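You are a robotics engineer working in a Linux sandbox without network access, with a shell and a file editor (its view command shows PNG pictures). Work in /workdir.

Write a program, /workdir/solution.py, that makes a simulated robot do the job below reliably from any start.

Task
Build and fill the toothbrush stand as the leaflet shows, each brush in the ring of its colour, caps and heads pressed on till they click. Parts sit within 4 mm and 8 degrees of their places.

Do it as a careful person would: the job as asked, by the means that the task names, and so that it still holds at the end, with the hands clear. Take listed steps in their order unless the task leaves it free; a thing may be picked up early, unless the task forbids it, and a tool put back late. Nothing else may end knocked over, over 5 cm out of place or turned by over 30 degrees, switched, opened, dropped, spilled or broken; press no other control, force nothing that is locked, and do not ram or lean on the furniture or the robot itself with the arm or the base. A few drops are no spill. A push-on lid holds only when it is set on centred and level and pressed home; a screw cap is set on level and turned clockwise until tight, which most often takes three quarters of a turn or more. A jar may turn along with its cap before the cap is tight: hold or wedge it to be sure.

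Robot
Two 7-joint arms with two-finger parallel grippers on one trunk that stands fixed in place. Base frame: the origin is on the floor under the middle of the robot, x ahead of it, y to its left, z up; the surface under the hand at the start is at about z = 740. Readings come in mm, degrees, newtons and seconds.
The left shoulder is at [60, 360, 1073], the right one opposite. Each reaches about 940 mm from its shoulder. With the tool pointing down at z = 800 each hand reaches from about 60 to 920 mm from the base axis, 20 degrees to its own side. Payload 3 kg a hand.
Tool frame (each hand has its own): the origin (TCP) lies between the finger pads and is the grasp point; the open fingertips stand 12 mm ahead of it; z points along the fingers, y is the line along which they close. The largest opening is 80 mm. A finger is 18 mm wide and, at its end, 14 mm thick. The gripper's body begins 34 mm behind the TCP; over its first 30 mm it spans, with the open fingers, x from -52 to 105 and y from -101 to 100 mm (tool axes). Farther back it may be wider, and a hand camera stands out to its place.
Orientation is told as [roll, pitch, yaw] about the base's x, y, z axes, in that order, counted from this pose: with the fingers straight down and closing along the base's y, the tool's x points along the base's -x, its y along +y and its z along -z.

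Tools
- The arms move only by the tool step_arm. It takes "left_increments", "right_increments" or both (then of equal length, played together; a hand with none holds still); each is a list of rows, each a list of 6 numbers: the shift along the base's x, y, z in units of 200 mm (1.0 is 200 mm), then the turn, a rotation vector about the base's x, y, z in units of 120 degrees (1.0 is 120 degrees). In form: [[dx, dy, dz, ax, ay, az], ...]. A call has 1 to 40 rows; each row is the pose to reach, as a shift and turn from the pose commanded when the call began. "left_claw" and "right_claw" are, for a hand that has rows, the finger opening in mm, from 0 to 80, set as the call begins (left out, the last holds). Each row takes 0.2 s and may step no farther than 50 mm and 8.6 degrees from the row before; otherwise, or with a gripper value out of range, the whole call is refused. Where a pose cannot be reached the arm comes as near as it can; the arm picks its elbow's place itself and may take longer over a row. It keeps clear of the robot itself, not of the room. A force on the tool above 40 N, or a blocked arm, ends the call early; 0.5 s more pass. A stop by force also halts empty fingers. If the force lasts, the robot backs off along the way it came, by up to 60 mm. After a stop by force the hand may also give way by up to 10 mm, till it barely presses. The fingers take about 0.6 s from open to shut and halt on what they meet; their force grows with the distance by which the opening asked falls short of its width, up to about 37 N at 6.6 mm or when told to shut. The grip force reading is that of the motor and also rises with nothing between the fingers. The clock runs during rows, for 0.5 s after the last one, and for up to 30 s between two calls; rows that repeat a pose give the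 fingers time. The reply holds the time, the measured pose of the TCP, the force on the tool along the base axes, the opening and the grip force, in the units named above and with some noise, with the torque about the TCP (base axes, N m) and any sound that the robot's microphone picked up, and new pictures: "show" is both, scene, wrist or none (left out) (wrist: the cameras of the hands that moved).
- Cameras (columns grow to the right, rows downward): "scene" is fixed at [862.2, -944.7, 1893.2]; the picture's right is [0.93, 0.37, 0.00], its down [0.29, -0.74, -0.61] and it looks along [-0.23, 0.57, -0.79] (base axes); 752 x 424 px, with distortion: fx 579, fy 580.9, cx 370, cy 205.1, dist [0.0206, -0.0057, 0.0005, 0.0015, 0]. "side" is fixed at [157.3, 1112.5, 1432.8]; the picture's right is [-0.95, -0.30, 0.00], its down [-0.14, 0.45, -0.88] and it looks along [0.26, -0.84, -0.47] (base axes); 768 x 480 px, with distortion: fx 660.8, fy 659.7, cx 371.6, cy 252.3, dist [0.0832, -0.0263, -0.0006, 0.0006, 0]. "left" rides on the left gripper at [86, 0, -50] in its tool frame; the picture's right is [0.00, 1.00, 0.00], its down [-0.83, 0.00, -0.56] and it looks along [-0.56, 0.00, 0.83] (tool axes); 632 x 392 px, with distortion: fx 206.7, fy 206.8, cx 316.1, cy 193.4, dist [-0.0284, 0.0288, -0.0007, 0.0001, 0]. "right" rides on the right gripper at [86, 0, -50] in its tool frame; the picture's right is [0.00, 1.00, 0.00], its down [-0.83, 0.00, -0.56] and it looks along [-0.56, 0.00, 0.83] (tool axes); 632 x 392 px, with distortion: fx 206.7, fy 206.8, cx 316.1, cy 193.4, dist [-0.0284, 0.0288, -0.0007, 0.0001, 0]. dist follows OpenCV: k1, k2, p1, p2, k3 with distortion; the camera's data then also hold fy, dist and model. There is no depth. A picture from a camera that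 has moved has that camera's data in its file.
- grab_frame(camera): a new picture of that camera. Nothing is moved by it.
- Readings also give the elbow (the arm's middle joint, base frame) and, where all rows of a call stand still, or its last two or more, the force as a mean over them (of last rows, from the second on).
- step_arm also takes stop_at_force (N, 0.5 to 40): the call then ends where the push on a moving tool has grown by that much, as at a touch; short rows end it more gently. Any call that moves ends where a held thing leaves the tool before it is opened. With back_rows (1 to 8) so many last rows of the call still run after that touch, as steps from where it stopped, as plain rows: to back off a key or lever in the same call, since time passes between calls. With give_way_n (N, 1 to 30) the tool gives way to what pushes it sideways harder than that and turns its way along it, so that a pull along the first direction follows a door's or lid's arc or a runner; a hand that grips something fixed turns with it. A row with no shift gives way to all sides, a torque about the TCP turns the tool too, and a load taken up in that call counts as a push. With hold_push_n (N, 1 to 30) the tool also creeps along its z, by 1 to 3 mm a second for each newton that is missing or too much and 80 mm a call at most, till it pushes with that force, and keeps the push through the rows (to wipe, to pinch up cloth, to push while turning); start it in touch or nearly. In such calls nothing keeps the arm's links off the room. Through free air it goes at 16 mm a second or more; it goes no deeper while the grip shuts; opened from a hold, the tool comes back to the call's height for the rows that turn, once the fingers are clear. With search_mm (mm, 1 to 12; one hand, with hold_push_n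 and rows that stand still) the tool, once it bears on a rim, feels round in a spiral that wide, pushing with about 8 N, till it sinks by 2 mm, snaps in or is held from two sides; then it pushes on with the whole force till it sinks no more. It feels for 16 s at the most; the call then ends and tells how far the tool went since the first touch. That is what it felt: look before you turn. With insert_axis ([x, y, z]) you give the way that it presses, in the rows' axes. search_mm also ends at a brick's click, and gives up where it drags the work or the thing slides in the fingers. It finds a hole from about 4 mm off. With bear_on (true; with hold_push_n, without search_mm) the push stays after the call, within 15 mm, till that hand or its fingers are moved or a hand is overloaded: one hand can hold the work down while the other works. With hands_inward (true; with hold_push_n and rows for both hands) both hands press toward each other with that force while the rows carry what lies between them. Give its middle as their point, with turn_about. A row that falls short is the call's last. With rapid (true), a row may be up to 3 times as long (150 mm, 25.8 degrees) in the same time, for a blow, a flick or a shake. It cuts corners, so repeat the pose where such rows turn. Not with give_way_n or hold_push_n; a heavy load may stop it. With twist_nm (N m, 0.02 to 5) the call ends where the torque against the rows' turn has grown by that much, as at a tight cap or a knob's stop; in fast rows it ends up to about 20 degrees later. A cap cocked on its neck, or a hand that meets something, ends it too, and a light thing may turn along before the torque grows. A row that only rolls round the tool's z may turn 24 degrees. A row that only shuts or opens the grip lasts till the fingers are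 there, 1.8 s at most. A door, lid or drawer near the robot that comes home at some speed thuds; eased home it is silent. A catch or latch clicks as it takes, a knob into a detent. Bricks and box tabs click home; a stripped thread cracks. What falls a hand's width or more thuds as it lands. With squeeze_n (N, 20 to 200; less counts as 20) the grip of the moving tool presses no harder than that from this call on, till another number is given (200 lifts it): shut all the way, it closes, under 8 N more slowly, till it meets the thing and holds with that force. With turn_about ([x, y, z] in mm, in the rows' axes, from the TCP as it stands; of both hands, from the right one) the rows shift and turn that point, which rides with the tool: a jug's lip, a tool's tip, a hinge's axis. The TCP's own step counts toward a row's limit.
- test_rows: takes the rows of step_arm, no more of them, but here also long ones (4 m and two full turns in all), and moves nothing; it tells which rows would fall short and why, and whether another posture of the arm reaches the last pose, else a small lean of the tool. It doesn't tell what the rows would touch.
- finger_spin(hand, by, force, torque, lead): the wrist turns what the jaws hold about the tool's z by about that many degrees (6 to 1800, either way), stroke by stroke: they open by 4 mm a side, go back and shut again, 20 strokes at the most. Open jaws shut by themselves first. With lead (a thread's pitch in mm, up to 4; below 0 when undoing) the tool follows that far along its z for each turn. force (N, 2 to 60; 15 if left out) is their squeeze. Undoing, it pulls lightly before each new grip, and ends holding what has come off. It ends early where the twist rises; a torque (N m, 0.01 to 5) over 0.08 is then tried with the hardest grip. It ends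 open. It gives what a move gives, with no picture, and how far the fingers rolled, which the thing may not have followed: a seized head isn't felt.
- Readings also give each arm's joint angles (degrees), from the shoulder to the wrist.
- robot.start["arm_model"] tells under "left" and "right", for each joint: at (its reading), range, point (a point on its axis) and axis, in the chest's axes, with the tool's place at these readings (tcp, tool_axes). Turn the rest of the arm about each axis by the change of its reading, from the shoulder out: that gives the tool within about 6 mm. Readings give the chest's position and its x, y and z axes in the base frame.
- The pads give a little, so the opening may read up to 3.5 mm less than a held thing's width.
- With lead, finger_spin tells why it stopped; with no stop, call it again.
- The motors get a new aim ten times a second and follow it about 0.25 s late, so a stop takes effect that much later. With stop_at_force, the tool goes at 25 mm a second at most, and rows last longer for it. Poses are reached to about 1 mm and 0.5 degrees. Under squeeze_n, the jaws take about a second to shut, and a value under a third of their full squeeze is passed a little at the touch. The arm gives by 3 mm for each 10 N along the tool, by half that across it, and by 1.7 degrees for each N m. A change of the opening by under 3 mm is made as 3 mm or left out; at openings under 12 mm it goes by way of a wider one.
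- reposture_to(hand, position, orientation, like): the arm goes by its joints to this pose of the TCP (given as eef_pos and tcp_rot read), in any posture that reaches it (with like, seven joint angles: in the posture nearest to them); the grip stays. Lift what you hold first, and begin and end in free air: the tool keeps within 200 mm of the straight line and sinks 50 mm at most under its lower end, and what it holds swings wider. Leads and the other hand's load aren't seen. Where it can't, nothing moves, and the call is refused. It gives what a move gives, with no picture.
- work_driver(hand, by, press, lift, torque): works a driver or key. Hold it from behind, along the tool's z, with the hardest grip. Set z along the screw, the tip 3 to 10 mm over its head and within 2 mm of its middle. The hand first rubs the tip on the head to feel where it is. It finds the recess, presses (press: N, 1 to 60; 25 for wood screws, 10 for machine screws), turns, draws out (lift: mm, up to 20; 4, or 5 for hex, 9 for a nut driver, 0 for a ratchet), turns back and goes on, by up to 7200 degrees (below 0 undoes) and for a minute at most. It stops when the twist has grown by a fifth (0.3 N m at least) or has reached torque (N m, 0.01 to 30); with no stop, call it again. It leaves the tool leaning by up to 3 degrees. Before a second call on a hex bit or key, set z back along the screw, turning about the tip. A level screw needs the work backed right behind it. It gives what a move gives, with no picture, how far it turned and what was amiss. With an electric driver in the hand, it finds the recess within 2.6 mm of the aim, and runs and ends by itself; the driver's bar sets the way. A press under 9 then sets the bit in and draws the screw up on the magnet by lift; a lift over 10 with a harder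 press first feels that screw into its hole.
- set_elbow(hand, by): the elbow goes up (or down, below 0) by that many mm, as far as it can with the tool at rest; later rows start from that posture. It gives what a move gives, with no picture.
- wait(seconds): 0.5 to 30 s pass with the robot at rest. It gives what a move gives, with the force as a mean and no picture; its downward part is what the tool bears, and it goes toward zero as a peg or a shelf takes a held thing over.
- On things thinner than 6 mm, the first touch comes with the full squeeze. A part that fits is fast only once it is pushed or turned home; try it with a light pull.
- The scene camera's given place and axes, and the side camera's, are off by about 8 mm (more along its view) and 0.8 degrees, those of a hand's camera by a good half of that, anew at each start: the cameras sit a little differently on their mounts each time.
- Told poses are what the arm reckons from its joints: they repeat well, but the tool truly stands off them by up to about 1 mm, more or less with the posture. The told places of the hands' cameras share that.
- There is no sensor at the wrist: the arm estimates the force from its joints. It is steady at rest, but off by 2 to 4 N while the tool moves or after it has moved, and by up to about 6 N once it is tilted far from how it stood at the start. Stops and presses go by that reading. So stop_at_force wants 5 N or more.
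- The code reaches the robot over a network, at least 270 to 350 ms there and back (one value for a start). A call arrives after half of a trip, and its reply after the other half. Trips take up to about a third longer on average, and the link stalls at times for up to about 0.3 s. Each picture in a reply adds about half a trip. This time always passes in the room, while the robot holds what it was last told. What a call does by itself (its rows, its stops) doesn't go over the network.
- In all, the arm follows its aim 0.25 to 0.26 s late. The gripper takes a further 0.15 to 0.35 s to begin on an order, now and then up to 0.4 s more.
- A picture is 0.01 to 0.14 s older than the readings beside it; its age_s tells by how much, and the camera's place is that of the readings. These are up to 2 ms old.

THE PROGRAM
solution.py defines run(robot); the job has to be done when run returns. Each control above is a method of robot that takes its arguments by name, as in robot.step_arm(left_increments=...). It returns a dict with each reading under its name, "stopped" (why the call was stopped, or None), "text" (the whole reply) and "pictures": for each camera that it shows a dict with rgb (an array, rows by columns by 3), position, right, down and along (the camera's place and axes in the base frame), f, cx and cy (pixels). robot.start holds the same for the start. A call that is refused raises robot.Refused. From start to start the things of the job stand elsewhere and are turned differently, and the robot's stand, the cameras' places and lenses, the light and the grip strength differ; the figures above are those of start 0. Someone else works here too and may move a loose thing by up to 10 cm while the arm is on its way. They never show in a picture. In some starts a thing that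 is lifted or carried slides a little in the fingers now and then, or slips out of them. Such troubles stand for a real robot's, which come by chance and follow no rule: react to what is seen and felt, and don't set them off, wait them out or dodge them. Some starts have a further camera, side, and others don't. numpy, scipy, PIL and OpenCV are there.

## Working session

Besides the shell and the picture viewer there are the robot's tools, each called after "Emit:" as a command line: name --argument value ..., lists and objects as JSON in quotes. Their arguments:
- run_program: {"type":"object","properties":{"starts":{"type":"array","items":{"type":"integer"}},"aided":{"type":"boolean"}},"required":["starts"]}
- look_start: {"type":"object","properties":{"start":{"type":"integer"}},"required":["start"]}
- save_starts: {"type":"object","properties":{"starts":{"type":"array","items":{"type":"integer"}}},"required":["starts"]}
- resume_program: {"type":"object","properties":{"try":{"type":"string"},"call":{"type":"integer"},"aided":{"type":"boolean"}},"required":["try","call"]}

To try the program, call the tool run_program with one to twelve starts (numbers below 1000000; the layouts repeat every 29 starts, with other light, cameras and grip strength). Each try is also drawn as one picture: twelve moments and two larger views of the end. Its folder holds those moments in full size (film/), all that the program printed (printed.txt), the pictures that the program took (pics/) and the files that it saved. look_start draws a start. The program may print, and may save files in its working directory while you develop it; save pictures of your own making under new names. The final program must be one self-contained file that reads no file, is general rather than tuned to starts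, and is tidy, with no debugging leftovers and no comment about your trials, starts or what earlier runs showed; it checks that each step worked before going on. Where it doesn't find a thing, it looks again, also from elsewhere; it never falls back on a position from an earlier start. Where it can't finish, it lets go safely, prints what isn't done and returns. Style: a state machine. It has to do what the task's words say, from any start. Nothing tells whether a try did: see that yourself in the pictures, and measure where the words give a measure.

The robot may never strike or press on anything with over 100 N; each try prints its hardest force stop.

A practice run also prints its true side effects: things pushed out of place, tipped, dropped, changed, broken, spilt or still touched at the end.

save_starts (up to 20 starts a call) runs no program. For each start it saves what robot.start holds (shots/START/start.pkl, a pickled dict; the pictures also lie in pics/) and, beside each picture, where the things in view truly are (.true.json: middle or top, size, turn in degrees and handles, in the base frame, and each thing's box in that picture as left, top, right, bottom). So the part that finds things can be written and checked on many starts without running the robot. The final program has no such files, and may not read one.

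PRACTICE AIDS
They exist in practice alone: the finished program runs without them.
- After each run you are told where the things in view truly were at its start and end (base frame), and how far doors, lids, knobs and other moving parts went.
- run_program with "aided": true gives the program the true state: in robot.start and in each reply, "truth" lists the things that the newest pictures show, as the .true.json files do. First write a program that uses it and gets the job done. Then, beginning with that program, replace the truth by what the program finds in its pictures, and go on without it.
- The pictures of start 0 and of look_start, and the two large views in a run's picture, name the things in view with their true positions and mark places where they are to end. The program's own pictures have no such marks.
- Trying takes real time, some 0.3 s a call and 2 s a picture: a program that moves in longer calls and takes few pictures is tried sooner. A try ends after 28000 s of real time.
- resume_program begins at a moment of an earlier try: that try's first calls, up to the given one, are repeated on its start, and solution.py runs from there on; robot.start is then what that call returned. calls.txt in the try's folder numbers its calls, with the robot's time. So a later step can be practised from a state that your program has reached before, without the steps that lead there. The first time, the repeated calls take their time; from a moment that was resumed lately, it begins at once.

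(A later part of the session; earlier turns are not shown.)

```bash
cd /workdir/w; cat p/20_vision.py p/30_search.py
```

```text
# ------------------------------------------------------------------------------- vision

FINGER_OUTLINE = (((0, 14.5), 9.5, (0, 14.5), -7), ((7, 16), -6, (11, 26.5), -22), ((11, 26.5), -22, (11, 26.5), -36))


def sample(image, pixels):
    """The image's values at pixels of any shape (..., 2)."""
    flat = pixels.reshape(-1, 2).astype(np.float32)
    rows = np.resize(flat, (len(flat) // 4096 + 1, 4096, 2)) if len(flat) > 4096 else flat[None]
    values = cv2.remap(image, rows, None, cv2.INTER_LINEAR)
    return values.reshape(-1, *image.shape[2:])[:len(flat)].reshape(*pixels.shape[:-1], *image.shape[2:])


def chroma(rgb):
    log = np.log(np.maximum(rgb, 0) + 12.0)
    return log[..., 0] - log[..., 1], log[..., 2] - log[..., 1], log.mean(-1)


def likeness(rgb):
    """For colours (..., 3), how likely each of the paints is, allowing for shade."""
    red, blue, light = (part[..., None] for part in chroma(rgb))
    paint_red, paint_blue, paint_light = (part.astype(np.float32) for part in chroma(RGB))
    spread = 0.06 + 0.13 * np.hypot(paint_red, paint_blue)
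    shade = light - paint_light
    misfit = ((red - paint_red) ** 2 + (blue - paint_blue) ** 2) / spread ** 2 \
        + (shade / np.where(shade < 0, np.float32(0.33), np.float32(0.22))) ** 2
    return (1 + misfit / 8) ** -4


class Lens:
    """What is learnt of one hand camera: how it is off on its mount and the table's hue in it."""

    def __init__(self):
        self.mount, self.hue, self.gains = np.zeros(6), None, np.ones(3, np.float32)


class View:
    """A picture of a hand camera, free of distortion and balanced on the table's colour."""

    def __init__(self, picture, tool, opening, lens, load=None):
        self.tool, self.opening, self.lens, self.offset = tool, opening, lens, np.zeros(3)
        self.load = [copy.copy(load)] if load else []
        self.told = Pose(picture['position'], np.array([picture[k] for k in ('right', 'down', 'along')]).T)
        self.focal = np.array([picture['f'], picture.get('fy', picture['f'])])
        self.centre = np.array([picture['cx'], picture['cy']])
        self.size = np.array(picture['rgb'].shape[1::-1])
        matrix = np.array([[self.focal[0], 0, self.centre[0]], [0, self.focal[1], self.centre[1]], [0, 0, 1]])
        source, _ = cv2.initUndistortRectifyMap(matrix, np.array(picture.get('dist', [0] * 5), float), None, matrix,
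                                                tuple(self.size), cv2.CV_32FC2)
        self.inside = ((source > 2) & (source < self.size - 3)).all(-1)
        self.image = cv2.remap(picture['rgb'].astype(np.float32), source, None, cv2.INTER_CUBIC)
        self.update()
        self.balance()
        self.image = cv2.GaussianBlur(self.image * lens.gains, (0, 0), 0.6)

    def update(self):
        """Takes over the latest corrections of the camera's place."""
        mount = self.lens.mount
        self.camera = (self.told * Pose(mount[:3], from_vector(mount[3:]))).shifted(self.offset)
        self.eye = self.camera.p
        hidden = (~self.inside).astype(np.uint8)
        for side, (near, z0, far, z1) in itertools.product((-1, 1), FINGER_OUTLINE):
            corners = [(x, side * (self.opening / 2 + y), z) for x in (-9.5, 9.5)
                       for span, z in ((near, z0), (far, z1)) for y in span]
            pixels = np.round(self.project(self.tool.apply(corners))).astype(np.int32)
            cv2.fillConvexPoly(hidden, cv2.convexHull(pixels), 1)
        hidden[-24:] = 1
        margin = 5 if mount.any() else 21
        self.usable = 1.0 - cv2.dilate(hidden, np.ones((margin, margin), np.uint8)).astype(np.float32)

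    def balance(self):
        """Finds the gains that give the table, the bluest large surface in view, its usual colour."""
        pixels = grid(*(np.arange(4, size, 6) for size in self.size))
        colours = sample(self.image, pixels)[(sample(self.usable, pixels) > 0.5) & (self.rays(pixels)[:, 2] < -0.3)]
        red, blue, light = chroma(colours)
        tint = blue - red
        if self.lens.hue is None:
            self.lens.hue = np.percentile(tint, 88, method='nearest')
            for _ in range(4):
                self.lens.hue = np.percentile(tint[np.abs(tint - self.lens.hue) < 0.06], 50, method='nearest')
        table = np.abs(tint - self.lens.hue) < 0.06
        if table.sum() > 100:
            lit = np.median(colours[table & (light >= np.median(light[table]))], 0)
            self.lens.gains = (RGB[PAINT['table']] / np.maximum(lit, 1)).astype(np.float32)

    def project(self, points):
        local = self.camera.local(points)
        return local[..., :2] / np.maximum(local[..., 2:], 1e-3) * self.focal + self.centre

    def rays(self, pixels):
        return unit(np.c_[(pixels - self.centre) / self.focal, np.ones(len(pixels))] @ self.camera.R.T)

    def shows(self, points):
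        return sample(self.usable, np.clip(self.project(points), -9, 9999)) > 0.99

    def paints(self):
        """For each paint a picture of how surely a pixel shows it."""
        like = likeness(self.image)
        return np.moveaxis(like / (like.max(-1, keepdims=True) + 0.01), -1, 0).astype(np.float32).copy()

    def explained(self, things):
        """A picture of how surely each pixel shows one of these things."""
        covered = {}
        for thing in things + self.load:
            for solid in thing.solids:
                points = thing.pose.apply(solid.creases[0])
                points = points[self.camera.local(points)[:, 2] > 20]
                if len(points) > 2:
                    mask = covered.setdefault(solid.paint, np.zeros(self.usable.shape, np.float32))
                    cv2.fillConvexPoly(mask, cv2.convexHull(np.round(self.project(points)).astype(np.int32)), 1)
        shares = [cv2.dilate(mask, np.ones((3, 3))) * self.paints[paint] for paint, mask in covered.items()]
        return np.clip(2 * np.max(shares, 0), 0, 1) if shares else np.float32(0)


class Edges:
    """The edges of a thing that a view should show, and the colour step across each.

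    The hand shades what it holds and takes it before any background, so there any step counts.
    """

    def __init__(self, view, thing, scene):
        self.view, self.thing, self.any_step = view, thing, thing in view.load
        origin = thing.pose.local(view.eye)
        points, ways, shifts = (np.vstack(part) for part in zip(*(solid.outline(origin) for solid in thing.solids)))
        seen = view.shows(thing.pose.apply(points))
        self.points, self.ways = points[seen], ways[seen]
        self.step, self.sides = np.zeros((0, 3)), np.zeros((2, 0), int)
        if not seen.any():
            return
        world, pixels, across = self.placed()
        scene = [thing] + [other for other in scene + view.load if other is not thing]
        probes = np.vstack([pixels, pixels - 1.3 * across, pixels + 1.3 * across])
        depth, paint, normal, owner = (part.reshape(3, len(pixels), *part.shape[1:])
                                       for part in cast(scene, view.eye, view.rays(probes)))
        distance = length(world - view.eye)
        colour = RGB[paint] * (0.64 + 0.36 * np.maximum(normal[..., 2:], 0))
        step, mean = colour[2] - colour[1], unit(colour[2] + colour[1])
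        step -= 0.6 * mean * (step * mean).sum(1, keepdims=True)
        covered = ((owner[1:] != 0) & (depth[1:] < distance + 3)).any(0)
        keep = (depth[0] > distance - 1.5) & (owner[1:] == 0).any(0) & ~covered
        keep &= ((length(step) > 11) | (self.any_step & (owner[1] != owner[2]))) & (paint[1:] != PAINT['unknown']).all(0)
        self.points, self.ways = (points + shifts)[seen][keep], self.ways[keep]
        self.step, self.sides = step[keep], paint[1:, keep]

    def placed(self):
        world = self.thing.pose.apply(self.points)
        pixels = self.view.project(world)
        along = unit(self.view.project(world + 0.1 * self.ways @ self.thing.pose.R.T) - pixels)
        return world, pixels, along[:, ::-1] * (1, -1)

    def measure(self, reach):
        """For each edge point: whether the picture has that edge within reach pixels, how far
        off it lies, the point, and the pixels by which it moves per mm."""
        world, pixels, across = self.placed()
        offsets = np.arange(-np.ceil(reach) - 1, np.ceil(reach) + 1.1, 0.5)
        line = pixels[:, None] + offsets[:, None] * across[:, None]
        profile = sample(self.view.image, line)
        rise, offsets = profile[:, 2:] - profile[:, :-2], offsets[1:-1]
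        slope = length(rise) if self.any_step else (rise * unit(self.step)[:, None]).sum(2)
        size = np.full(len(line), 60.0) if self.any_step else length(self.step)
        before, at, after = slope[:, :-2], slope[:, 1:-1], slope[:, 2:]
        peaks = (at >= before) & (at > after) & (sample(self.view.usable, line[:, 2:-2]) > 0.99)
        merit = np.minimum(at, 0.35 * size[:, None]) / (1 + (offsets[1:-1] / reach) ** 2 * 1.5)
        rows, best = np.arange(len(at)), np.where(peaks, merit, 0).argmax(1)
        before, at, after = before[rows, best], at[rows, best], after[rows, best]
        found = peaks[rows, best] & (at > np.maximum(2.5, 0.07 * size))
        gap = offsets[best + 1] + 0.25 * (before - after) / np.minimum(before - 2 * at + after, -1e-6)
        local = self.view.camera.local(world)
        scaled = across * self.view.focal
        rate = np.c_[scaled, -(scaled * local[:, :2]).sum(1) / local[:, 2]] / local[:, 2:]
        return found, gap, world, rate @ self.view.camera.R.T

    def matched(self):
        """Which edge points the picture bears out, in place and in colour."""
        if not len(self.points):
            return np.zeros(0, bool)
        found, gap, _, _ = self.measure(2)
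        if self.any_step:
            return found & (np.abs(gap) < 1.0)
        _, pixels, across = self.placed()
        like = likeness(sample(self.view.image, pixels + np.array([-2.0, 2.0])[:, None, None] * across))
        fitting = np.take_along_axis(like, self.sides[..., None], 2)[..., 0] > 0.1 * like.max(2)
        return found & (np.abs(gap) < 1.3) & fitting.any(0)


def quality(views, thing, scene):
    """The share of a thing's edge points that the views bear out, and their number."""
    matched = np.concatenate([Edges(view, thing, scene).matched() for view in views])
    return matched.sum() / (len(matched) + 4), len(matched)


# How far a thing may be off along x, y, z and round them, by what is known of it.
STANDING = (30, 30, 0.01, 0.01, 0.01, 10)
TUMBLED = (30, 30, 3, 5, 5, 10)
ASKEW = (3, 3, 2, 2, 2, 2)
STAND = (3, 3, 0.7, 0.05, 0.05, 1)
CLOSE_UP = (3, 3, 0.15, 0.05, 0.05, 0.3)
GUIDED = (0.5, 0.5, 0.2, 0.3, 0.3, 0.3)


def adjust(views, freedoms, scene, reaches=(5, 3, 2, 1.5), frame=None, calibrate=False):
    """Fits the poses of things to the views' edges, and the cameras' mounts too if asked.

    freedoms tells for each thing how far it may be off along x, y, z and round them: in the
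    axes and about the origin of frame, or else in the room's axes about the thing's foot.
    """
    things = list(freedoms)
    lenses = list(dict.fromkeys(view.lens for view in views)) if calibrate else []
    spreads = np.concatenate([freedoms[thing] for thing in things] + [(6, 6, 6, 1, 1, 1)] * len(lenses)
                             + [(0.3, 0.3, 0.3)] * (len(views) * calibrate))
    frames = {thing: frame or Pose(thing.pose.p) for thing in things}
    total = np.zeros(len(spreads))
    for stage, reach in enumerate(reaches):
        if stage % 2 == 0:
            sets = [Edges(view, thing, scene) for view in views for thing in things]
        blocks = []
        for edges in (edges for edges in sets if len(edges.points)):
            view, axes = edges.view, frames[edges.thing]
            found, gap, world, rate = edges.measure(reach)
            columns = [6 * things.index(edges.thing) + np.arange(6)]
            slopes = [rate @ axes.R, np.radians(np.cross(world - axes.p, rate)) @ axes.R]
            if calibrate:
                columns += [6 * (len(things) + lenses.index(view.lens)) + np.arange(6),
                            6 * (len(things) + len(lenses)) + 3 * views.index(view) + np.arange(3)]
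                slopes += [-rate @ view.camera.R, -np.radians(np.cross(world - view.eye, rate)) @ view.camera.R, -rate]
            blocks.append((np.concatenate(columns), np.hstack(slopes)[found], gap[found]))
        change = np.zeros(len(spreads))
        for scale in reach * np.array([0.5, 0.35, 0.25, 0.2, 0.2]):
            system, right = np.diag(spreads ** -2.0), -total * spreads ** -2.0
            for columns, slopes, gap in blocks:
                weight = 1 / (1 + ((gap - slopes @ change[columns]) / scale) ** 2) / (0.5 + scale) ** 2
                system[np.ix_(columns, columns)] += slopes.T @ (slopes * weight[:, None])
                right[columns] += slopes.T @ (gap * weight)
            change = np.linalg.solve(system, right)
        total += change
        for thing, twist in zip(things, change[:6 * len(things)].reshape(-1, 6)):
            axes = frames[thing]
            thing.pose = axes * Pose(twist[:3], from_vector(twist[3:])) * axes.inverse() * thing.pose
            frames[thing] = axes.shifted(axes.R @ twist[:3])
        if calibrate:
            rest = change[6 * len(things):]
            for lens, twist in zip(lenses, rest[:6 * len(lenses)].reshape(-1, 6)):
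                lens.mount = lens.mount + twist
            for view, shift in zip(views, rest[6 * len(lenses):].reshape(-1, 3)):
                view.offset = view.offset + shift
                view.update()


def shifted_in_hand(views, scene, knocked):
    """The held part's pose if the views show that it has slid between the pads, or else None.

    The camera rides with the part, so the two pictures differ only in their background; the later counts twice.
    A part that has been knocked against something is more likely to have swung round the pads.
    """
    load, tool = views[-1].load[0], views[-1].tool
    start, twins = load.pose, [copy.copy(views[-1]) for _ in range(3)]
    twins[0].image = views[0].image

    def support():
        sets = [edges for edges in (Edges(twin, load, scene) for twin in twins) if len(edges.points)]
        matched = np.concatenate([edges.matched()[np.abs(edges.placed()[2][:, 1]) > 0.6] for edges in sets] + [[]])
        return matched.sum() / (len(matched) + 8)

    def fitted(pose, freedom):
        load.pose = pose
        adjust(twins, {load: freedom}, scene, (4, 3, 2, 1.5), frame=Pose(tool.p, stance(heading(tool))))
        return support(), load.pose

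    before = twins[0].project(load.points)
    results = [fitted(start.raised(-drop), (0.02, 0.02, 3, 0.02, 0.02, 0.02)) for drop in np.arange(-2.5, 13, 2.5)]
    for swing, drop in itertools.product(range(-12, 13, 4), (-2, 1, 5)):
        share, pose = fitted((tool * Pose(R=turn('y', swing)) * tool.inverse() * start).raised(-drop),
                             (0.2, 0.02, 3, 0.02, 3, 0.02))
        results.append((share - (0.04 if knocked else 0.1), pose))
    share, best = max(results, key=lambda result: result[0])
    load.pose = start
    moved = np.percentile(length(twins[0].project(best.apply(load.skeleton)) - before), 80)
    return best if moved > 2.0 and share > support() + 0.06 else None


def template(thing):
    """Groups of points on a thing and round it, each with its paint, from the thing's place in plan."""
    if thing.kind == 'leaflet':
        sheet = Pose((0, 0, TABLE), thing.solids[0].pose.R)
        return [(PAINT['white'], sheet.apply(grid(spaced(-205, 205, 20), [0], [7]))),
                (PAINT['table'], grid(spaced(-205, 205, 20), [-8], [TABLE]))] \
            + [(PAINT['white'], sheet.apply(grid([side * 202], [0], [7, 15, 30, 60]))) for side in (-1, 1)] \
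            + [(PAINT['table'], grid([side * 220, side * 226], [0, 4], [TABLE])) for side in (-1, 1)]
    spread = thing.radius + 14
    plan = grid(*[np.linspace(-spread, spread, 91)] * 2, [0])
    found = []
    for way in ((0, 0, 1), (0.6, 0, 1), (-0.6, 0, 1), (0, 0.6, 1), (0, -0.6, 1)):
        eye = thing.centre + 3000 * np.array(way)
        rays = unit(thing.centre + plan - eye)
        depth, paint, _, owner = cast([thing], eye, rays)
        keep = owner == 0
        if not found:
            gap = cv2.distanceTransform((~keep).reshape(91, 91).astype(np.uint8), cv2.DIST_L2, 3).ravel()
            keep = keep | ((gap * spread / 45 > 5) & (gap * spread / 45 < 14))
        found.append(np.c_[eye + rays * depth[:, None] - thing.pose.p * (1, 1, 0), paint][keep])
    found = np.vstack(found)
    found = found[np.random.default_rng(0).permutation(len(found))]
    groups = [(paint, found[found[:, 3] == paint, :3]) for paint in range(len(PAINTS)) if paint not in VAGUE]
    return [(paint, points[:40]) for paint, points in groups if len(points) > 12]


class Plan:
    """The views' paints laid out on level planes over a part of the table, less the known things."""

    def __init__(self, views, low, high, step, border=0.0, known=()):
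        self.views, self.step, self.border = views, step, int(border / step) + 2
        self.weights = [view.usable * (1 - view.explained(list(known))) for view in views]
        self.low = np.array(low, float)
        self.shape = (np.subtract(high, low) / step).astype(int) + 1
        self.layers = {}

    def layer(self, z, paint):
        if (z, paint) not in self.layers:
            corner = np.r_[self.low - self.border * self.step, z]
            size = tuple(self.shape[::-1] + 2 * self.border)
            total = np.full((*size[::-1], 2), (0.1, 0.4), np.float32)
            for view, weight in zip(self.views, self.weights):
                local = view.camera.R.T @ np.c_[(0, self.step, 0), (self.step, 0, 0), corner - view.eye]
                mapping = np.vstack([view.focal[:, None] * local[:2] + view.centre[:, None] * local[2], local[2]])
                if z < view.eye[2] - 30:
                    total += cv2.warpPerspective(np.dstack([view.paints[paint] * weight, weight]), mapping, size,
                                                 flags=cv2.INTER_LINEAR | cv2.WARP_INVERSE_MAP)
            self.layers[z, paint] = total[..., 0] / total[..., 1]
        return self.layers[z, paint]

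    def scores(self, groups, yaw):
        """For each cell, how well the template fits there when turned by yaw."""
        product = np.ones(self.shape, np.float32)
        for paint, points in groups:
            total = np.zeros(self.shape, np.float32)
            cells = np.round((points @ turn('z', yaw).T)[:, :2] / self.step).astype(int) + self.border
            for (i, j), z in zip(cells, np.round(points[:, 2] / 5) * 5):
                total += self.layer(z, paint)[i:i + self.shape[0], j:j + self.shape[1]]
            product *= total / len(points)
        return product ** (1 / len(groups))


class Table:
    """The table as the views show it: its near right and far left corner, and where it is bare."""

    def __init__(self, views, known=()):
        plan = Plan(views, (100, -900), (1300, 900), 5.0, known=known)
        bare = (plan.layer(TABLE, PAINT['table']) > 0.5).astype(np.uint8)
        bare = cv2.morphologyEx(cv2.morphologyEx(bare, cv2.MORPH_OPEN, np.ones((9, 9))), cv2.MORPH_CLOSE, np.ones((7, 7)))
        self.step, self.corner = plan.step, plan.low - plan.border * plan.step
        self.low, self.high = (self.corner + end(np.argwhere(bare), 0) * self.step for end in (np.min, np.max))
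        self.rooms = cv2.distanceTransform(bare, cv2.DIST_L2, 5) * self.step

    def room(self, points):
        """How far the table is bare round each point."""
        return sample(self.rooms, ((points[:, :2] - self.corner) / self.step)[:, ::-1])


def candidates(views, thing, known, low, high, step, yaws, count):
    """The likeliest poses in a part of the table, for a thing at its present height and lean."""
    groups = template(thing)
    plan = Plan(views, low, high, step, max(length(points[:, :2]).max() for _, points in groups), known)
    best, best_yaw = np.zeros(plan.shape, np.float32), np.zeros(plan.shape)
    for yaw in yaws:
        score = plan.scores(groups, yaw)
        best_yaw[score > best] = yaw
        best = np.maximum(best, score)
    size = 2 * int(10 / step) + 1
    cells = np.argwhere(best >= cv2.dilate(best, np.ones((size, size), np.uint8)))
    cells = cells[np.argsort(-best[tuple(cells.T)])[:count]]
    return [Pose((*(plan.low + cell * step), thing.pose.p[2]), turn('z', best_yaw[tuple(cell)]) @ thing.pose.R)
            for cell in cells]


def coverage(views, thing, scene):
    """The share of a thing's visible surface that shows the right paint, for its worst main paint."""
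    paints, values = [], []
    for view in views:
        things = [thing] + [other for other in scene + view.load if other is not thing]
        ball = grid(*[np.linspace(-1, 1, 41)] * 2) * thing.radius
        points = thing.centre + ball @ view.camera.R[:, :2].T
        points = points[view.shows(points)]
        if len(points):
            _, paint, _, owner = cast(things, view.eye, unit(points - view.eye))
            column, row = np.round(view.project(points[owner == 0])).astype(int).T
            paints.append(paint[owner == 0])
            values.append(view.paints[paints[-1], row, column] > 0.25)
    paints, values = np.concatenate(paints + [[]]), np.concatenate(values + [[]])
    main = [paint for paint in np.unique(paints) if (paints == paint).mean() > 0.15 and paint not in VAGUE]
    return min([values[paints == paint].mean() for paint in main], default=0.0)


def is_gone(view, thing, scene):
    """Whether a view has a near and open sight of a thing's place and does not show it there."""
    top = thing.pose.apply([(0, 0, thing.skeleton[:, 2].max())])
    if length(top[0] - view.eye) > 350 or view.shows(thing.points).mean() < 0.9:
        return False
    return cast(scene, view.eye, unit(top - view.eye))[3][0] == scene.index(thing) and coverage([view], thing, scene) < 0.1


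def belief(views, thing, scene):
    """From 0 to 1, how well the views bear out that the thing is where its pose says."""
    return quality(views, thing, scene)[0] * min(1.0, coverage(views, thing, scene) / 0.7)


def search(views, thing, scene, low, high, step=4.0, yaws=None, count=6, freedom=STANDING):
    """Looks for a thing between the corners low and high. Gives the best belief and its pose."""
    start, results = thing.pose, [(0.0, thing.pose)]
    others = [other for other in scene if other is not thing]
    if yaws is None:
        is_round = all(solid.is_round for solid in thing.solids) and (start.lean < 20 or start.lean > 160)
        yaws = [0] if is_round else spaced(0, 360, min(12.0, np.degrees(7 / thing.radius)))
    for pose in candidates(views, thing, others, low, high, step, yaws, count):
        thing.pose = pose
        if all(other.distance(thing.centre[None])[0] > 2 for other in others):
            adjust(views, {thing: freedom}, others, (7, 4, 3, 2))
            results.append((belief(views, thing, others), thing.pose))
    thing.pose = start
    return max(results, key=lambda result: result[0])


def rest_poses(part):
    """The ways in which a part can come to rest, on the table and at the height of the base's top."""
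    turns = {'shelf': [], 'board': [turn('y', 90), turn('x', 90)], 'handle': [turn('y', 90)], 'head': [turn('y', 90)]}
    for axes in [np.eye(3)] + turns.get(part.kind, [turn('y', 90), turn('y', 180)]):
        for height in (0, 18):
            yield Pose((0, 0, TABLE + height - (part.skeleton @ axes[2]).min()), axes)


def locate(views, part, scene, low, high, hints):
    """Looks for a part that may stand or lie anyhow, first at the poses hinted. Gives the belief and its pose."""
    trial, others, results = copy.copy(part), [thing for thing in scene if thing is not part], []
    for trial.pose in hints:
        adjust(views, {trial: ASKEW}, others)
        results.append((belief(views, trial, others), trial.pose))
    for trial.pose in rest_poses(part):
        results.append(search(views, trial, others, low, high, count=4, freedom=TUMBLED))
    return max(results, key=lambda result: result[0])


def orient(views, part, scene):
    """Settles which end of a located part is which, how it is spun round its axis and what bears it."""
    def evidence(pose, freedom=None):
        part.pose = pose
        if freedom:
            adjust(views, {part: freedom}, scene, (3, 2, 1.5))
        matched = np.concatenate([Edges(view, part, scene).matched() for view in views])
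        return matched.sum() - 0.5 * (~matched).sum() + 4 * part.pose.R[2, 2], part.pose

    def likeliest(poses, freedom=None):
        return max((evidence(pose, freedom) for pose in poses), key=lambda result: result[0])[1]

    end_for_end = Pose((0, 0, part.skeleton[:, 2].max()), turn('y', 180))
    pose = likeliest([part.pose, part.pose * end_for_end], ASKEW)
    if part.kind in ('handle', 'head'):
        pose = likeliest([pose * Pose(R=turn('z', spin)) for spin in range(0, 360, 8)])
    part.pose = pose
    adjust(views, {part: (1, 1, 1, 2, 2, 6)}, scene, (3, 2, 1.5), frame=pose)
    if part.points[:, 2].min() < TABLE + 2:
        part.pose = part.pose.raised(TABLE - part.points[:, 2].min())
        part.height = TABLE if part.pose.lean < 5 else None
        part.level()


def as_one(group):
    """One rigid thing made of things that stand together, in the frame of the first."""
    anchor = group[0].pose.inverse()
    return Thing(group[0].kind, group[0].pose,
                 solids=[solid.moved(anchor * member.pose) for member in group for solid in member.solids])


def search_group(views, group, scene, low, high):
    """Looks for things that stand together. Gives the belief and the first one's pose."""
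    whole = as_one(group)
    whole.pose = Pose(whole.pose.p)
    yaws = spaced(-135, -45, 1.2) if whole.kind == 'leaflet' else None
    return search(views, whole, [thing for thing in scene if thing not in group], low, high, yaws=yaws)


def expected_groups():
    """The things of the job, in the groups in which they are laid out."""
    def at(kind, x=0, y=0, z=0, colour='white'):
        return Thing(kind, upright(x, y, TABLE + z), colour)

    places = (-75, -25, 25, 75)
    groups = [[at('base')], [at('rest'), at('shelf', z=17)], [at('holder'), at('board', -30, 0, 5), at('board', 30, 0, 5)],
              [at('leaflet')], [at('rack')] + [at(kind, x, y, 6, 'unknown') for kind, y in (('handle', 20), ('head', -29))
                                               for x in places]]
    groups += [[at(kind)] for kind in ('cup', 'cup', 'dispenser', 'timer', 'cap', 'cap')]
    for group in groups:
        for thing in group:
            thing.group = group
    return groups


def assign_colours(views, things, scene):
    """Gives four handles, or four heads, the four colours in the way that the views show best."""
    votes = np.zeros((len(things), len(COLOURS)))
    for view, (index, thing) in itertools.product(views, enumerate(things)):
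        band = next(solid for solid in thing.solids if solid.paint == PAINT[thing.colour])
        points = thing.pose.apply(grid([-4, 0, 4], [-4, 0, 4], np.linspace(band.z0, band.z1, 9)))
        points = points[view.shows(points)]
        if len(points):
            _, paint, _, owner = cast(scene, view.eye, unit(points - view.eye))
            pixels = view.project(points[(owner == scene.index(thing)) & (paint == band.paint)])
            column, row = np.round(pixels).astype(int).T
            votes[index] += [view.paints[PAINT[colour], row, column].sum() for colour in COLOURS]
    shares = votes / (votes.sum(1, keepdims=True) + 1)
    order = max(itertools.permutations(range(len(COLOURS))), key=lambda o: shares[np.arange(len(o)), o].sum())
    for thing, index in zip(things, order):
        thing.colour, thing.solids = COLOURS[index], model(thing.kind, COLOURS[index])
```

```bash
cd /workdir/w; cat p/40_arm.py; cat tail.py; cat build.py; cat t10.py; cat t14.py
```

```text
# --------------------------------------------------------------------------------- arms

FINGERS_DOWN = np.diag([-1.0, 1.0, -1.0])
FINGER_TIP, FINGER_HALF_WIDTH = 12.4, 9.0
CAMERA_PLACE, CAMERA_WAY = np.array([86.0, 0.0, -50.0]), np.array([-0.56, 0.0, 0.83])
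UPPER_ARM, FOREARM, FOREARM_BEND, WRIST_OFFSET, WRIST_BACK = 326.6, 392.8, 12.1, 88.0, 207.0
MOST_SLANT = 64
Posture = collections.namedtuple('Posture', 'spare inner twist bend roll heading')


class Slipped(Exception):
    """The held part has left the fingers."""


class Blocked(Exception):
    """The arm did not get where it was sent."""


def stance(yaw, tilt=0.0, skew=0.0):
    """The tool's axes: heading yaw, tilted about its closing line (camera up) and skewed across it."""
    return turn('z', yaw) @ turn('y', tilt) @ turn('x', skew) @ FINGERS_DOWN


def heading(tool):
    return np.degrees(np.arctan2(-tool.R[0, 1], tool.R[1, 1]))


@functools.cache
def hand_body():
    return Thing('hand', Pose(), solids=[
        box(-50, -34, 23, 101, 'grey'), box(-100, -50, 31, 101, 'grey'), box(-82, -46, 11, 16, 'dark', -41),
        box(-12, 12, 12, 12, 'dark', 97, z=-67, R=turn('y', -34)), box(-30, 30, 6, 6, 'dark', 58, z=-84, R=turn('y', 67)),
        box(-113, -100, 45, 45, 'grey'), rod(-310, -113, 90, 90, 'grey')])


@functools.cache
def hand_fingers(opening):
    half = opening / 2
    return Thing('fingers', Pose(), solids=[solid for side in (-1, 1) for solid in (
        box(-7, FINGER_TIP, FINGER_HALF_WIDTH, 7, 'dark', y=side * (half + 7)),
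        box(-10, 10, FINGER_HALF_WIDTH, 3.6, 'grey', y=side * (half + 16.7), z=-14.5, R=turn('x', side * 34)),
        box(-34, -22, 10, 7.5, 'grey', y=side * (half + 18.7)))])


def hand_gaps(tool, opening, things):
    """How far the hand's body and its fingers stay from the things and the table."""
    gaps = []
    for piece in (hand_body(), hand_fingers(round(opening))):
        piece.pose = tool
        gaps.append(min(piece.clearance(things), piece.points[:, 2].min() - TABLE))
    return gaps


class Arm:
    def __init__(self, robot, name):
        self.robot, self.name, self.side = robot, name, 1 if name == 'left' else -1
        joints = robot.start['arm_model'][name]
        chest = Pose(robot.start['chest position'], np.transpose(robot.start['chest axes']))
        self.shoulder = chest.apply(joints['point'][1])
        self.roll_range = sorted(np.multiply(joints['range'][6], -np.sign(joints['axis'][0][2])))
        self.lens, self.part, self.in_hand, self.held_width, self.heard_click = Lens(), None, None, 0.0, False
        self.read(robot.start)
        self.aim = self.pose

    def read(self, reply):
        angles = reply[f'{self.name}_tcp_rot']
        self.pose = Pose(reply[f'{self.name}_eef_pos'], turn('xyz', angles) @ FINGERS_DOWN)
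        self.opening, self.stopped = reply[f'{self.name}_width'], reply.get('stopped')
        self.joints = reply[f'{self.name}_joint angles']
        self.heard_click |= 'snap' in str(reply.get('heard'))
        if self.part:
            self.part.pose = self.pose * self.in_hand

    def hold(self, part):
        self.part, self.in_hand, self.held_width = part, self.pose.inverse() * part.pose, self.opening
        self.heard_click = False

    def posture(self, tool):
        """How the arm holds a pose with its elbow up: the reach to spare, the wrist's distance from the
        shoulder in plan, the three wrist joints' angles, and the tool's heading counted on from the last."""
        along = tool.R[:, 2]
        flange = tool.p - WRIST_BACK * along - self.shoulder
        forearm = flange
        for _ in range(3):
            crank = forearm - (forearm @ along) * along
            crank /= math.hypot(*crank) + 1e-9
            x, y, z = flange - WRIST_OFFSET * crank
            span, bearing = math.hypot(x, y, z), math.atan2(y, x)
            closing = min(1.0, (span ** 2 + FOREARM ** 2 - UPPER_ARM ** 2) / (2 * span * FOREARM))
            pitch = math.acos(closing) - math.asin(z / span) + math.radians(FOREARM_BEND)
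            forearm = np.array([math.cos(pitch) * math.cos(bearing), math.cos(pitch) * math.sin(bearing), -math.sin(pitch)])
        sideways = np.array([-math.sin(bearing), math.cos(bearing), 0])
        twist, bend = np.degrees(np.arccos(np.clip([np.linalg.det([crank, along, sideways]), forearm @ along], -1, 1)))
        middle = sum(self.roll_range) / 2
        roll = wrap(math.degrees(math.atan2(*-(crank @ tool.R)[1::-1])) - middle) + middle
        counted = math.degrees(bearing) + roll
        return Posture(UPPER_ARM + FOREARM - span, math.hypot(x, y), twist, bend, roll, counted + wrap(heading(tool) - counted))

    def strain(self, tool):
        """A cost for how near a pose, and the way up from it, come to the arm's limits."""
        low, high = self.posture(tool), self.posture(tool.raised(120))
        spare = min(low.spare, high.spare)
        roll_spare = min(low.roll - self.roll_range[0], self.roll_range[1] - low.roll)
        if spare < 5 or roll_spare < 9 or low.inner < 130 or low.twist > 125 or low.bend < 10:
            return np.inf
        return max(0, 45 - spare) / 12 + max(0, 25 - roll_spare) / 10 + max(0, 235 - low.inner) / 30 \
            + max(0, low.twist - 70) / 20 + max(0, 25 - low.bend) / 8 + max(0, 145 - tool.lean) / 10

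    def between(self, start, goal, step, angle):
        """Poses from start to goal, turning the way that the last joint allows."""
        swing = self.posture(goal).heading - self.posture(start).heading
        if abs(wrap(swing)) < 8:
            swing = wrap(swing)
        rest = to_vector(turn('z', -swing) @ goal.R @ start.R.T)
        count = max(1, int(np.ceil(max(length(goal.p - start.p) / step, np.hypot(swing, length(rest)) / angle))))
        return [Pose(start.p + share * (goal.p - start.p), turn('z', share * swing) @ from_vector(share * rest) @ start.R)
                for share in np.arange(1, count + 1) / count]

    def through(self, goals, step, angle):
        return [self.between(start, goal, step, angle) for start, goal in zip([self.pose] + goals, goals)]

    def rows(self, poses):
        return [[*map(float, (pose.p - self.pose.p) / 200), *map(float, to_vector(pose.R @ self.pose.R.T) / 120)]
                for pose in poses]

    def can_follow(self, goals):
        """Asks the robot whether the tool can go through these poses in turn."""
        poses = sum(self.through(goals, 400, 60), [])
        try:
            reply = self.robot.test_rows(**{f'{self.name}_increments': self.rows(poses)})
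        except self.robot.Refused:
            return True
        return not any('fall short' in key and value for key, value in reply.items())

    def call(self, poses, look=False, claw=None, **options):
        """One call of step_arm. Gives its reply, with a View under 'view' if asked to look."""
        if claw is not None:
            options[f'{self.name}_claw'] = float(claw)
        reply = dict(self.robot.step_arm(**{f'{self.name}_increments': self.rows(poses)}, **options,
                                         show='wrist' if look else 'none'))
        self.read(reply)
        self.aim = self.pose if self.stopped else poses[-1]
        if self.part and (self.opening < 0.5 * self.held_width or 'left the tool' in (self.stopped or '')):
            self.part = None
            raise Slipped
        if look:
            reply['view'] = View(reply['pictures'][self.name], self.pose, self.opening, self.lens, self.part)
        return reply

    def move(self, *goals, step=None, look=False, claw=None):
        """Goes through free air by way of these poses. Gives a View from the last if asked."""
        legs = self.through(list(goals), step or (32 if self.part else 46), 7.8)
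        poses = [pose for leg in legs for pose in leg + leg[-1:]][:None if look else -1]
        while poses:
            turned = np.cumsum([length(to_vector(b.R @ a.R.T)) for a, b in zip([self.pose] + poses, poses)])
            count = min(40, int((turned < 170).sum()))
            reply = self.call(poses[:count], look and count >= len(poses), claw)
            if self.stopped or length(self.pose.p - self.aim.p) > 12:
                self.aim = self.pose
                raise Blocked
            poses = self.between(self.pose, poses[count], 46, 7.8) + poses[count + 1:] if poses[count:] else []
            claw = None
        return reply.get('view')

    def feel(self, goal, force, step):
        """Goes towards a pose in short steps and stops at a touch."""
        while True:
            poses = self.between(self.pose, goal, step, 2.0)
            self.call(poses[:40], stop_at_force=force)
            if self.stopped or len(poses) <= 40 or length(self.pose.p - self.aim.p) > 4:
                return

    def unload(self):
        """Takes back whatever push is left after a touch."""
        if length(self.aim.p - self.pose.p) > 1.0:
            self.call([self.pose.shifted(self.pose.p - self.aim.p)])
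            self.aim = self.pose

    def grip(self, opening, look=False):
        if opening > self.opening:
            self.part = None
        return self.call([self.pose] * 2, look, opening).get('view')

    def raise_elbow(self):
        """Brings the elbow back up if it has swung out to the side."""
        if abs(self.joints[2]) > 40:
            self.read(self.robot.set_elbow(hand=self.name, by=300))
            self.aim = self.pose

    def look(self):
        return self.call([self.pose], look=True)['view']

    def route(self, goal, things, opening=None):
        """Up, across and down to a pose: as low as keeps the hand and its load clear of the things."""
        others = [thing for thing in things if thing is not self.part]
        opening, best = max(self.opening, opening or 0), (-np.inf, None)
        for pull, height in itertools.product((0, 120), np.arange(min(self.pose.p[2], goal.p[2]), 1130, 20)):
            start, end = (pose.raised(max(0, height - pose.p[2])) for pose in (self.pose, goal))
            way = [start] + [pose.shifted((-pull, 0, 0)) for pose in (start, end) if pull] + [end]
            least = np.inf
            for tool in (tool for a, b in zip(way, way[1:]) for tool in [a] + self.between(a, b, 25, 12)):
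                least = min(least, *hand_gaps(tool, opening, others), self.load_gap(tool, others))
                if least < best[0]:
                    break
            if least > best[0]:
                best = least, way + [goal]
            if least > 20:
                break
        way = [self.pose] + best[1]
        return [b for a, b in zip(way, way[1:]) if b is goal or length(b.p - a.p) + length(to_vector(b.R @ a.R.T)) > 1]

    def load_gap(self, tool, things):
        if not self.part:
            return np.inf
        pose, self.part.pose = self.part.pose, tool * self.in_hand
        gap = min(self.part.clearance(things), self.part.points[:, 2].min() - TABLE)
        self.part.pose = pose
        return gap

    @property
    def home(self):
        return Pose((360, self.side * 680, 1090), stance(self.side * 20))

    def viewpoints(self, point, distance, things):
        """Free poses from which the camera has a point in the middle of its picture, the easiest first."""
        found = []
        for yaw, tilt in itertools.product(range(-180, 180, 20), (20, 5, -12)):
            axes = stance(yaw, tilt)
            tool = Pose(point - axes @ (CAMERA_PLACE + distance * CAMERA_WAY), axes)
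            cost = self.strain(tool) + abs(tilt - 20) / 30
            if cost < 4 and min(*hand_gaps(tool, 80, things), self.load_gap(tool, things)) > 20:
                found.append((cost + abs(self.posture(tool).heading - self.posture(self.pose).heading) / 300, tool))
        return [tool for _, tool in sorted(found, key=lambda entry: entry[0])]


# ======================= development wrapper
import pickle as _pk, time as _tm, traceback as _tb
np.set_printoptions(suppress=True, linewidth=200, precision=1)
_LOG = []; _G = dict(n=0, t=0, job=None, truth=[], views=[])
def _log(*a):
    with open('log.txt', 'a') as f: print(*a, file=f)
def _ps(P): return f'{P.p} y{P.yaw:.1f} l{P.lean:.1f}'
def _snap(j):
    return [(t.kind, t.colour, t.pose.p.copy(), t.pose.R.copy()) for t in j.scene]
_call = Arm.call
def _c(self, poses, look=False, claw=None, **o):
    goal = poses[-1]
    try: r = _call(self, poses, look, claw, **o)
    except Slipped:
        _log('   SLIPPED', self.pose.p, self.opening, self.stopped); raise
    _log(f"   #{_G['n']} t{r['t']:.0f} {self.name[0]} n{len(poses)} {self.pose.p} h{heading(self.pose):.0f}/{180-self.pose.lean:.0f} e{self.pose.p-goal.p} {length(to_vector(self.pose.R@goal.R.T)):.1f} F{r[self.name+'_wrist_force']} w{self.opening} q3:{self.joints[2]:.0f}",
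         o or '', r.get('heard') or '', (self.stopped or '')[15:(260 if 'search_mm' in o else 75)], 'LOOK' if look else '')
    if look:
        v = r['view']; v.n = _G['n']; v.rec = dict(n=_G['n'], hand=self.name, pic={k: x for k, x in r['pictures'][self.name].items() if k != 'rgb'}, p=self.pose.p, R=self.pose.R, w=self.opening, state=_G.get('state'), truth=r.get('truth'),
            mount=self.lens.mount.copy(), hue=self.lens.hue, scene=_snap(_G['job']), q=r[self.name + '_joint angles'], load=[(t.kind, t.colour, t.pose.p.copy(), t.pose.R.copy()) for t in v.load])
        _G['views'].append(v.rec)
    return r
Arm.call = _c
_cf = Arm.can_follow
def _cf2(self, goals):
    r = _cf(self, goals)
    if not r: _log('   cannot follow', self.name, goals[-1].p, round(heading(goals[-1])), _G['last'].get('text', '')[:300].replace('\n', ' | '))
    return r
Arm.can_follow = _cf2
_adjust = adjust
def adjust(views, freedoms, scene, *a, **k):
    old = {t: t.pose for t in freedoms}
    _adjust(views, freedoms, scene, *a, **k)
    if k.get('calibrate'): _log('  calib', [(x.name, np.round(x.lens.mount, 2).tolist()) for x in _G['job'].arms])
    elif not _G.get('quiet'):
        for t in freedoms:
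            q = quality(views, t, scene); ax = views[-1].tool.R
            _log(f'  fit {t} v{len(views)} d(tool){np.round((t.pose.p-old[t].p)@ax,2).tolist()} r{to_vector(t.pose.R@old[t].R.T)@ax} -> {_ps(t.pose)} q{q[0]:.2f}/{q[1]} c{coverage(views,t,scene):.2f}')
_search = search
def search(views, thing, *a, **k):
    q = _G.get('quiet'); _G['quiet'] = True; t0 = _tm.process_time()
    try: r = _search(views, thing, *a, **k)
    finally: _G['quiet'] = q
    _log(f'  search {thing} {r[0]:.2f} {_ps(r[1])} {_tm.process_time()-t0:.1f}s'); return r
def _quiet(f, tell):
    def g(*a, **k):
        q = _G.get('quiet'); _G['quiet'] = True; t0 = _tm.process_time()
        try: r = f(*a, **k)
        finally: _G['quiet'] = q
        tell(r, *a); return r
    return g
def _tell_shift(r, views, *a):
    if r:
        l = views[-1].load[0].pose; ax = stance(heading(views[-1].tool)); _log(f'  SHIFT {(r.p-l.p)@ax} r{to_vector(r.R@l.R.T)@ax}'); print(f"shift #{_G['n']} {views[-1].load[0].kind}", end='; ')
shifted_in_hand = _quiet(shifted_in_hand, _tell_shift)
locate = _quiet(locate, lambda r, v, t, *a: _log(f'  locate {t} {r[0]:.2f} {_ps(r[1])}'))
orient = _quiet(orient, lambda r, v, t, S: _log(f'  orient {t} {_ps(t.pose)} centre {t.centre} axis {np.round(t.pose.R[:,2],2).tolist()} b{belief(v,t,S):.2f}'))
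_STATES = [n for n, f in vars(Job).items() if callable(f) and n not in ('run', '__init__') and f.__code__.co_firstlineno >= Job.survey.__code__.co_firstlineno and f.__code__.co_argcount == 1]
def _wrap(name, f):
    def g(self):
        _G['state'] = name
        extra = ''
        if name == 'approach': w = self.way; extra = f'{w.part} {w.arm.name} cost {w.cost:.1f} spin {w.end.spin} end {w.end.pose.p} tilt {180-(w.part.pose*w.grip.pose).lean:.0f}>{180-(w.end.pose*w.grip.pose).lean:.0f}'
        if name in ('press', 'release', 'missed', 'lower'): extra = f'height {self.height():.1f} err(tool) {(self.part.pose.p-self.target().p)@stance(heading(self.arm.pose))} heard {self.arm.heard_click}'
        if name in ('find', 'examine'): extra = f'{self.lost[0]} {_ps(self.lost[0].pose)}'
        if name == 'insert': extra = f'target {_ps(self.target())}'
        _log(f"== {name} #{_G['n']} {self.step and (self.step.kind, self.step.colour, self.step.place[0])} {extra}")
        if name in ('missed', 'find', 'scan', 'slipped', 'back_off', 'give_up', 'set_down') or (name == 'plan' and self.tries): print(name, f"#{_G['n']}", self.step and self.step.kind, extra[:12], end='; ')
        if name in ('plan', 'find', 'slipped', 'inspect', 'carry'): _save(self, name)
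        return f(self)
    g.__name__ = name
    return g
def _save(j, name):
    import io, os
    class P(_pk.Pickler):
        def persistent_id(s, o):
            if o is j.robot: return 'robot'
            if isinstance(o, View): return 'view'
            if isinstance(o, type) and o.__name__ in globals() and o.__module__ == Job.__module__: return 'class:' + o.__name__
    os.makedirs('states', exist_ok=True)
    with open(f"states/{_G['n']:04d}_{name}.pkl", 'wb') as f: P(f).dump(vars(j))
def _load(path, robot):
    class U(_pk.Unpickler):
        def persistent_load(s, i): return robot if i == 'robot' else None if i == 'view' else globals()[i[6:]]
    return U(open(path, 'rb')).load()
for _n in _STATES: setattr(Job, _n, _wrap(_n, getattr(Job, _n)))
class _Robot:
    def __init__(s, r): s._r = r
    def __getattr__(s, k):
        f = getattr(s._r, k)
        if k in ('start', 'Refused'): return f
        def g(**kw):
            _G['n'] += 1
            try: _G['last'] = r = f(**kw)
            except s._r.Refused as e: _log('   REFUSED', k, e); raise
            return r
        return g
def run(robot):
    t0 = _tm.process_time(); robot = _Robot(robot)
    if RESUME:
        j = Job.__new__(Job); j.__dict__.update(_load(RESUME, robot)); j.views = []
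        _G['n'] = int(RESUME.split('/')[-1][:4]); j.survey = getattr(j, RESUME.split('/')[-1][5:-4])
        for a in j.arms: a.read(robot.start)
    else: j = Job(robot)
    _G['job'] = j
    try: j.run()
    except Exception: _log(_tb.format_exc()); print(_tb.format_exc()[-600:])
    finally:
        _pk.dump(_G['views'], open('views.pkl', 'wb')); print(f"| placed {len(j.placed)} calls {_G['n']} cpu {_tm.process_time()-t0:.0f}")
import glob,sys
s=''.join(open(f).read() for f in sorted(glob.glob('/workdir/w/p/*.py')))
if 'final' not in sys.argv:
    r=[a for a in sys.argv[1:] if a.endswith('.pkl')]
    s+=open('/workdir/w/tail.py').read()+f'\nRESUME = {r[0] if r else None!r}\n'
    for a in sys.argv[1:]:
        if a.endswith('.py'): s+=open(a).read()
compile(s,'solution.py','exec'); open('/workdir/solution.py','w').write(s); print(len(s.splitlines()),'lines')
from dev import *
import geo
class R: pass
LF={(s%29):[d for d in pickle.load(open(f'det{s}.pkl','rb')) if d[0]=='leaflet'][0] for s in range(100,112)}
class FT:
    def __init__(s,xs): s.low,s.high=np.array([xs-50,-700.]),np.array([xs+670,700.])
    def room(s,p): return np.minimum(p[:,:2]-s.low,s.high-(200,0)-p[:,:2]).min(1)
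def setup(s):
    r=R(); r.start=geo.load(s); arms=[Arm(r,'left'),Arm(r,'right')]; S=from_truth(geo.truth(s))
    if s in LF: S.append(Thing('leaflet',Pose(LF[s][2],LF[s][3])))
    return arms,S,FT(min(t.pose.p[0] for t in S))
if __name__=='__main__':
  for s in map(int,sys.argv[1:]):
    arms,S,table=setup(s); t0=time.time()
    base=[t for t in S if t.kind=='base'][0]; done=[]; line=''
    for k,c,place in STEPS:
        seat=base.pose*Pose(place); P=[t for t in S if (t.kind,t.colour)==(k,c) and t not in done]
        if not P: line+=' ?'; continue
        W=sorted(ways_to_seat(arms,P,seat,S,table),key=lambda w:w.cost); w=W[0] if W else None; p=w.part if w else P[0]
        line+=f' {k[:2]}'+(f'{"" if w.to_seat else "*"}{w.arm.name[0].upper()}{w.cost:.0f}' if w else '!!!')
        p.pose=seat; done.append(p)
    print(s,line,round(time.time()-t0),flush=True)
from t10 import *
def desc(w):
    a,b=w.part.pose*w.grip.pose,w.end.pose*w.grip.pose
    return f'{w.arm.name[0]} c{w.cost:.1f} grip{w.grip.pose.p} gc{w.grip.cost:.1f} h{heading(a):.0f}>{heading(b):.0f} slant{180-a.lean:.0f} skew{np.degrees(np.arcsin(a.R[2,1])):.0f} strain {w.arm.strain(a):.1f} {w.arm.strain(b):.1f} end{w.end.pose.p} {w.end.spin}'
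if __name__=='__main__':
 for a in sys.argv[1:]:
    s,i=map(int,a.split(':')); arms,S,table=setup(s); base=[t for t in S if t.kind=='base'][0]; done=[]
    for j,(k,c,place) in enumerate(STEPS[:i+1]):
        seat=base.pose*Pose(place); P=sorted([t for t in S if (t.kind,t.colour)==(k,c) and t not in done],key=lambda t:t.pose.p[0])
        if j<i: P[0].pose=seat; done.append(P[0])
    t0=time.time(); W=sorted(ways_to_seat(arms,P,seat,S,table),key=lambda w:w.cost); print(a,len(W),round(time.time()-t0))
    for w in W[:3]: print('  ',desc(w),np.round(hand_gaps(w.part.pose*w.grip.pose,w.opening,[t for t in S if t is not w.part]),1),np.round(hand_gaps(w.end.pose*w.grip.pose,w.opening,[t for t in S if t is not w.part]),1))
```

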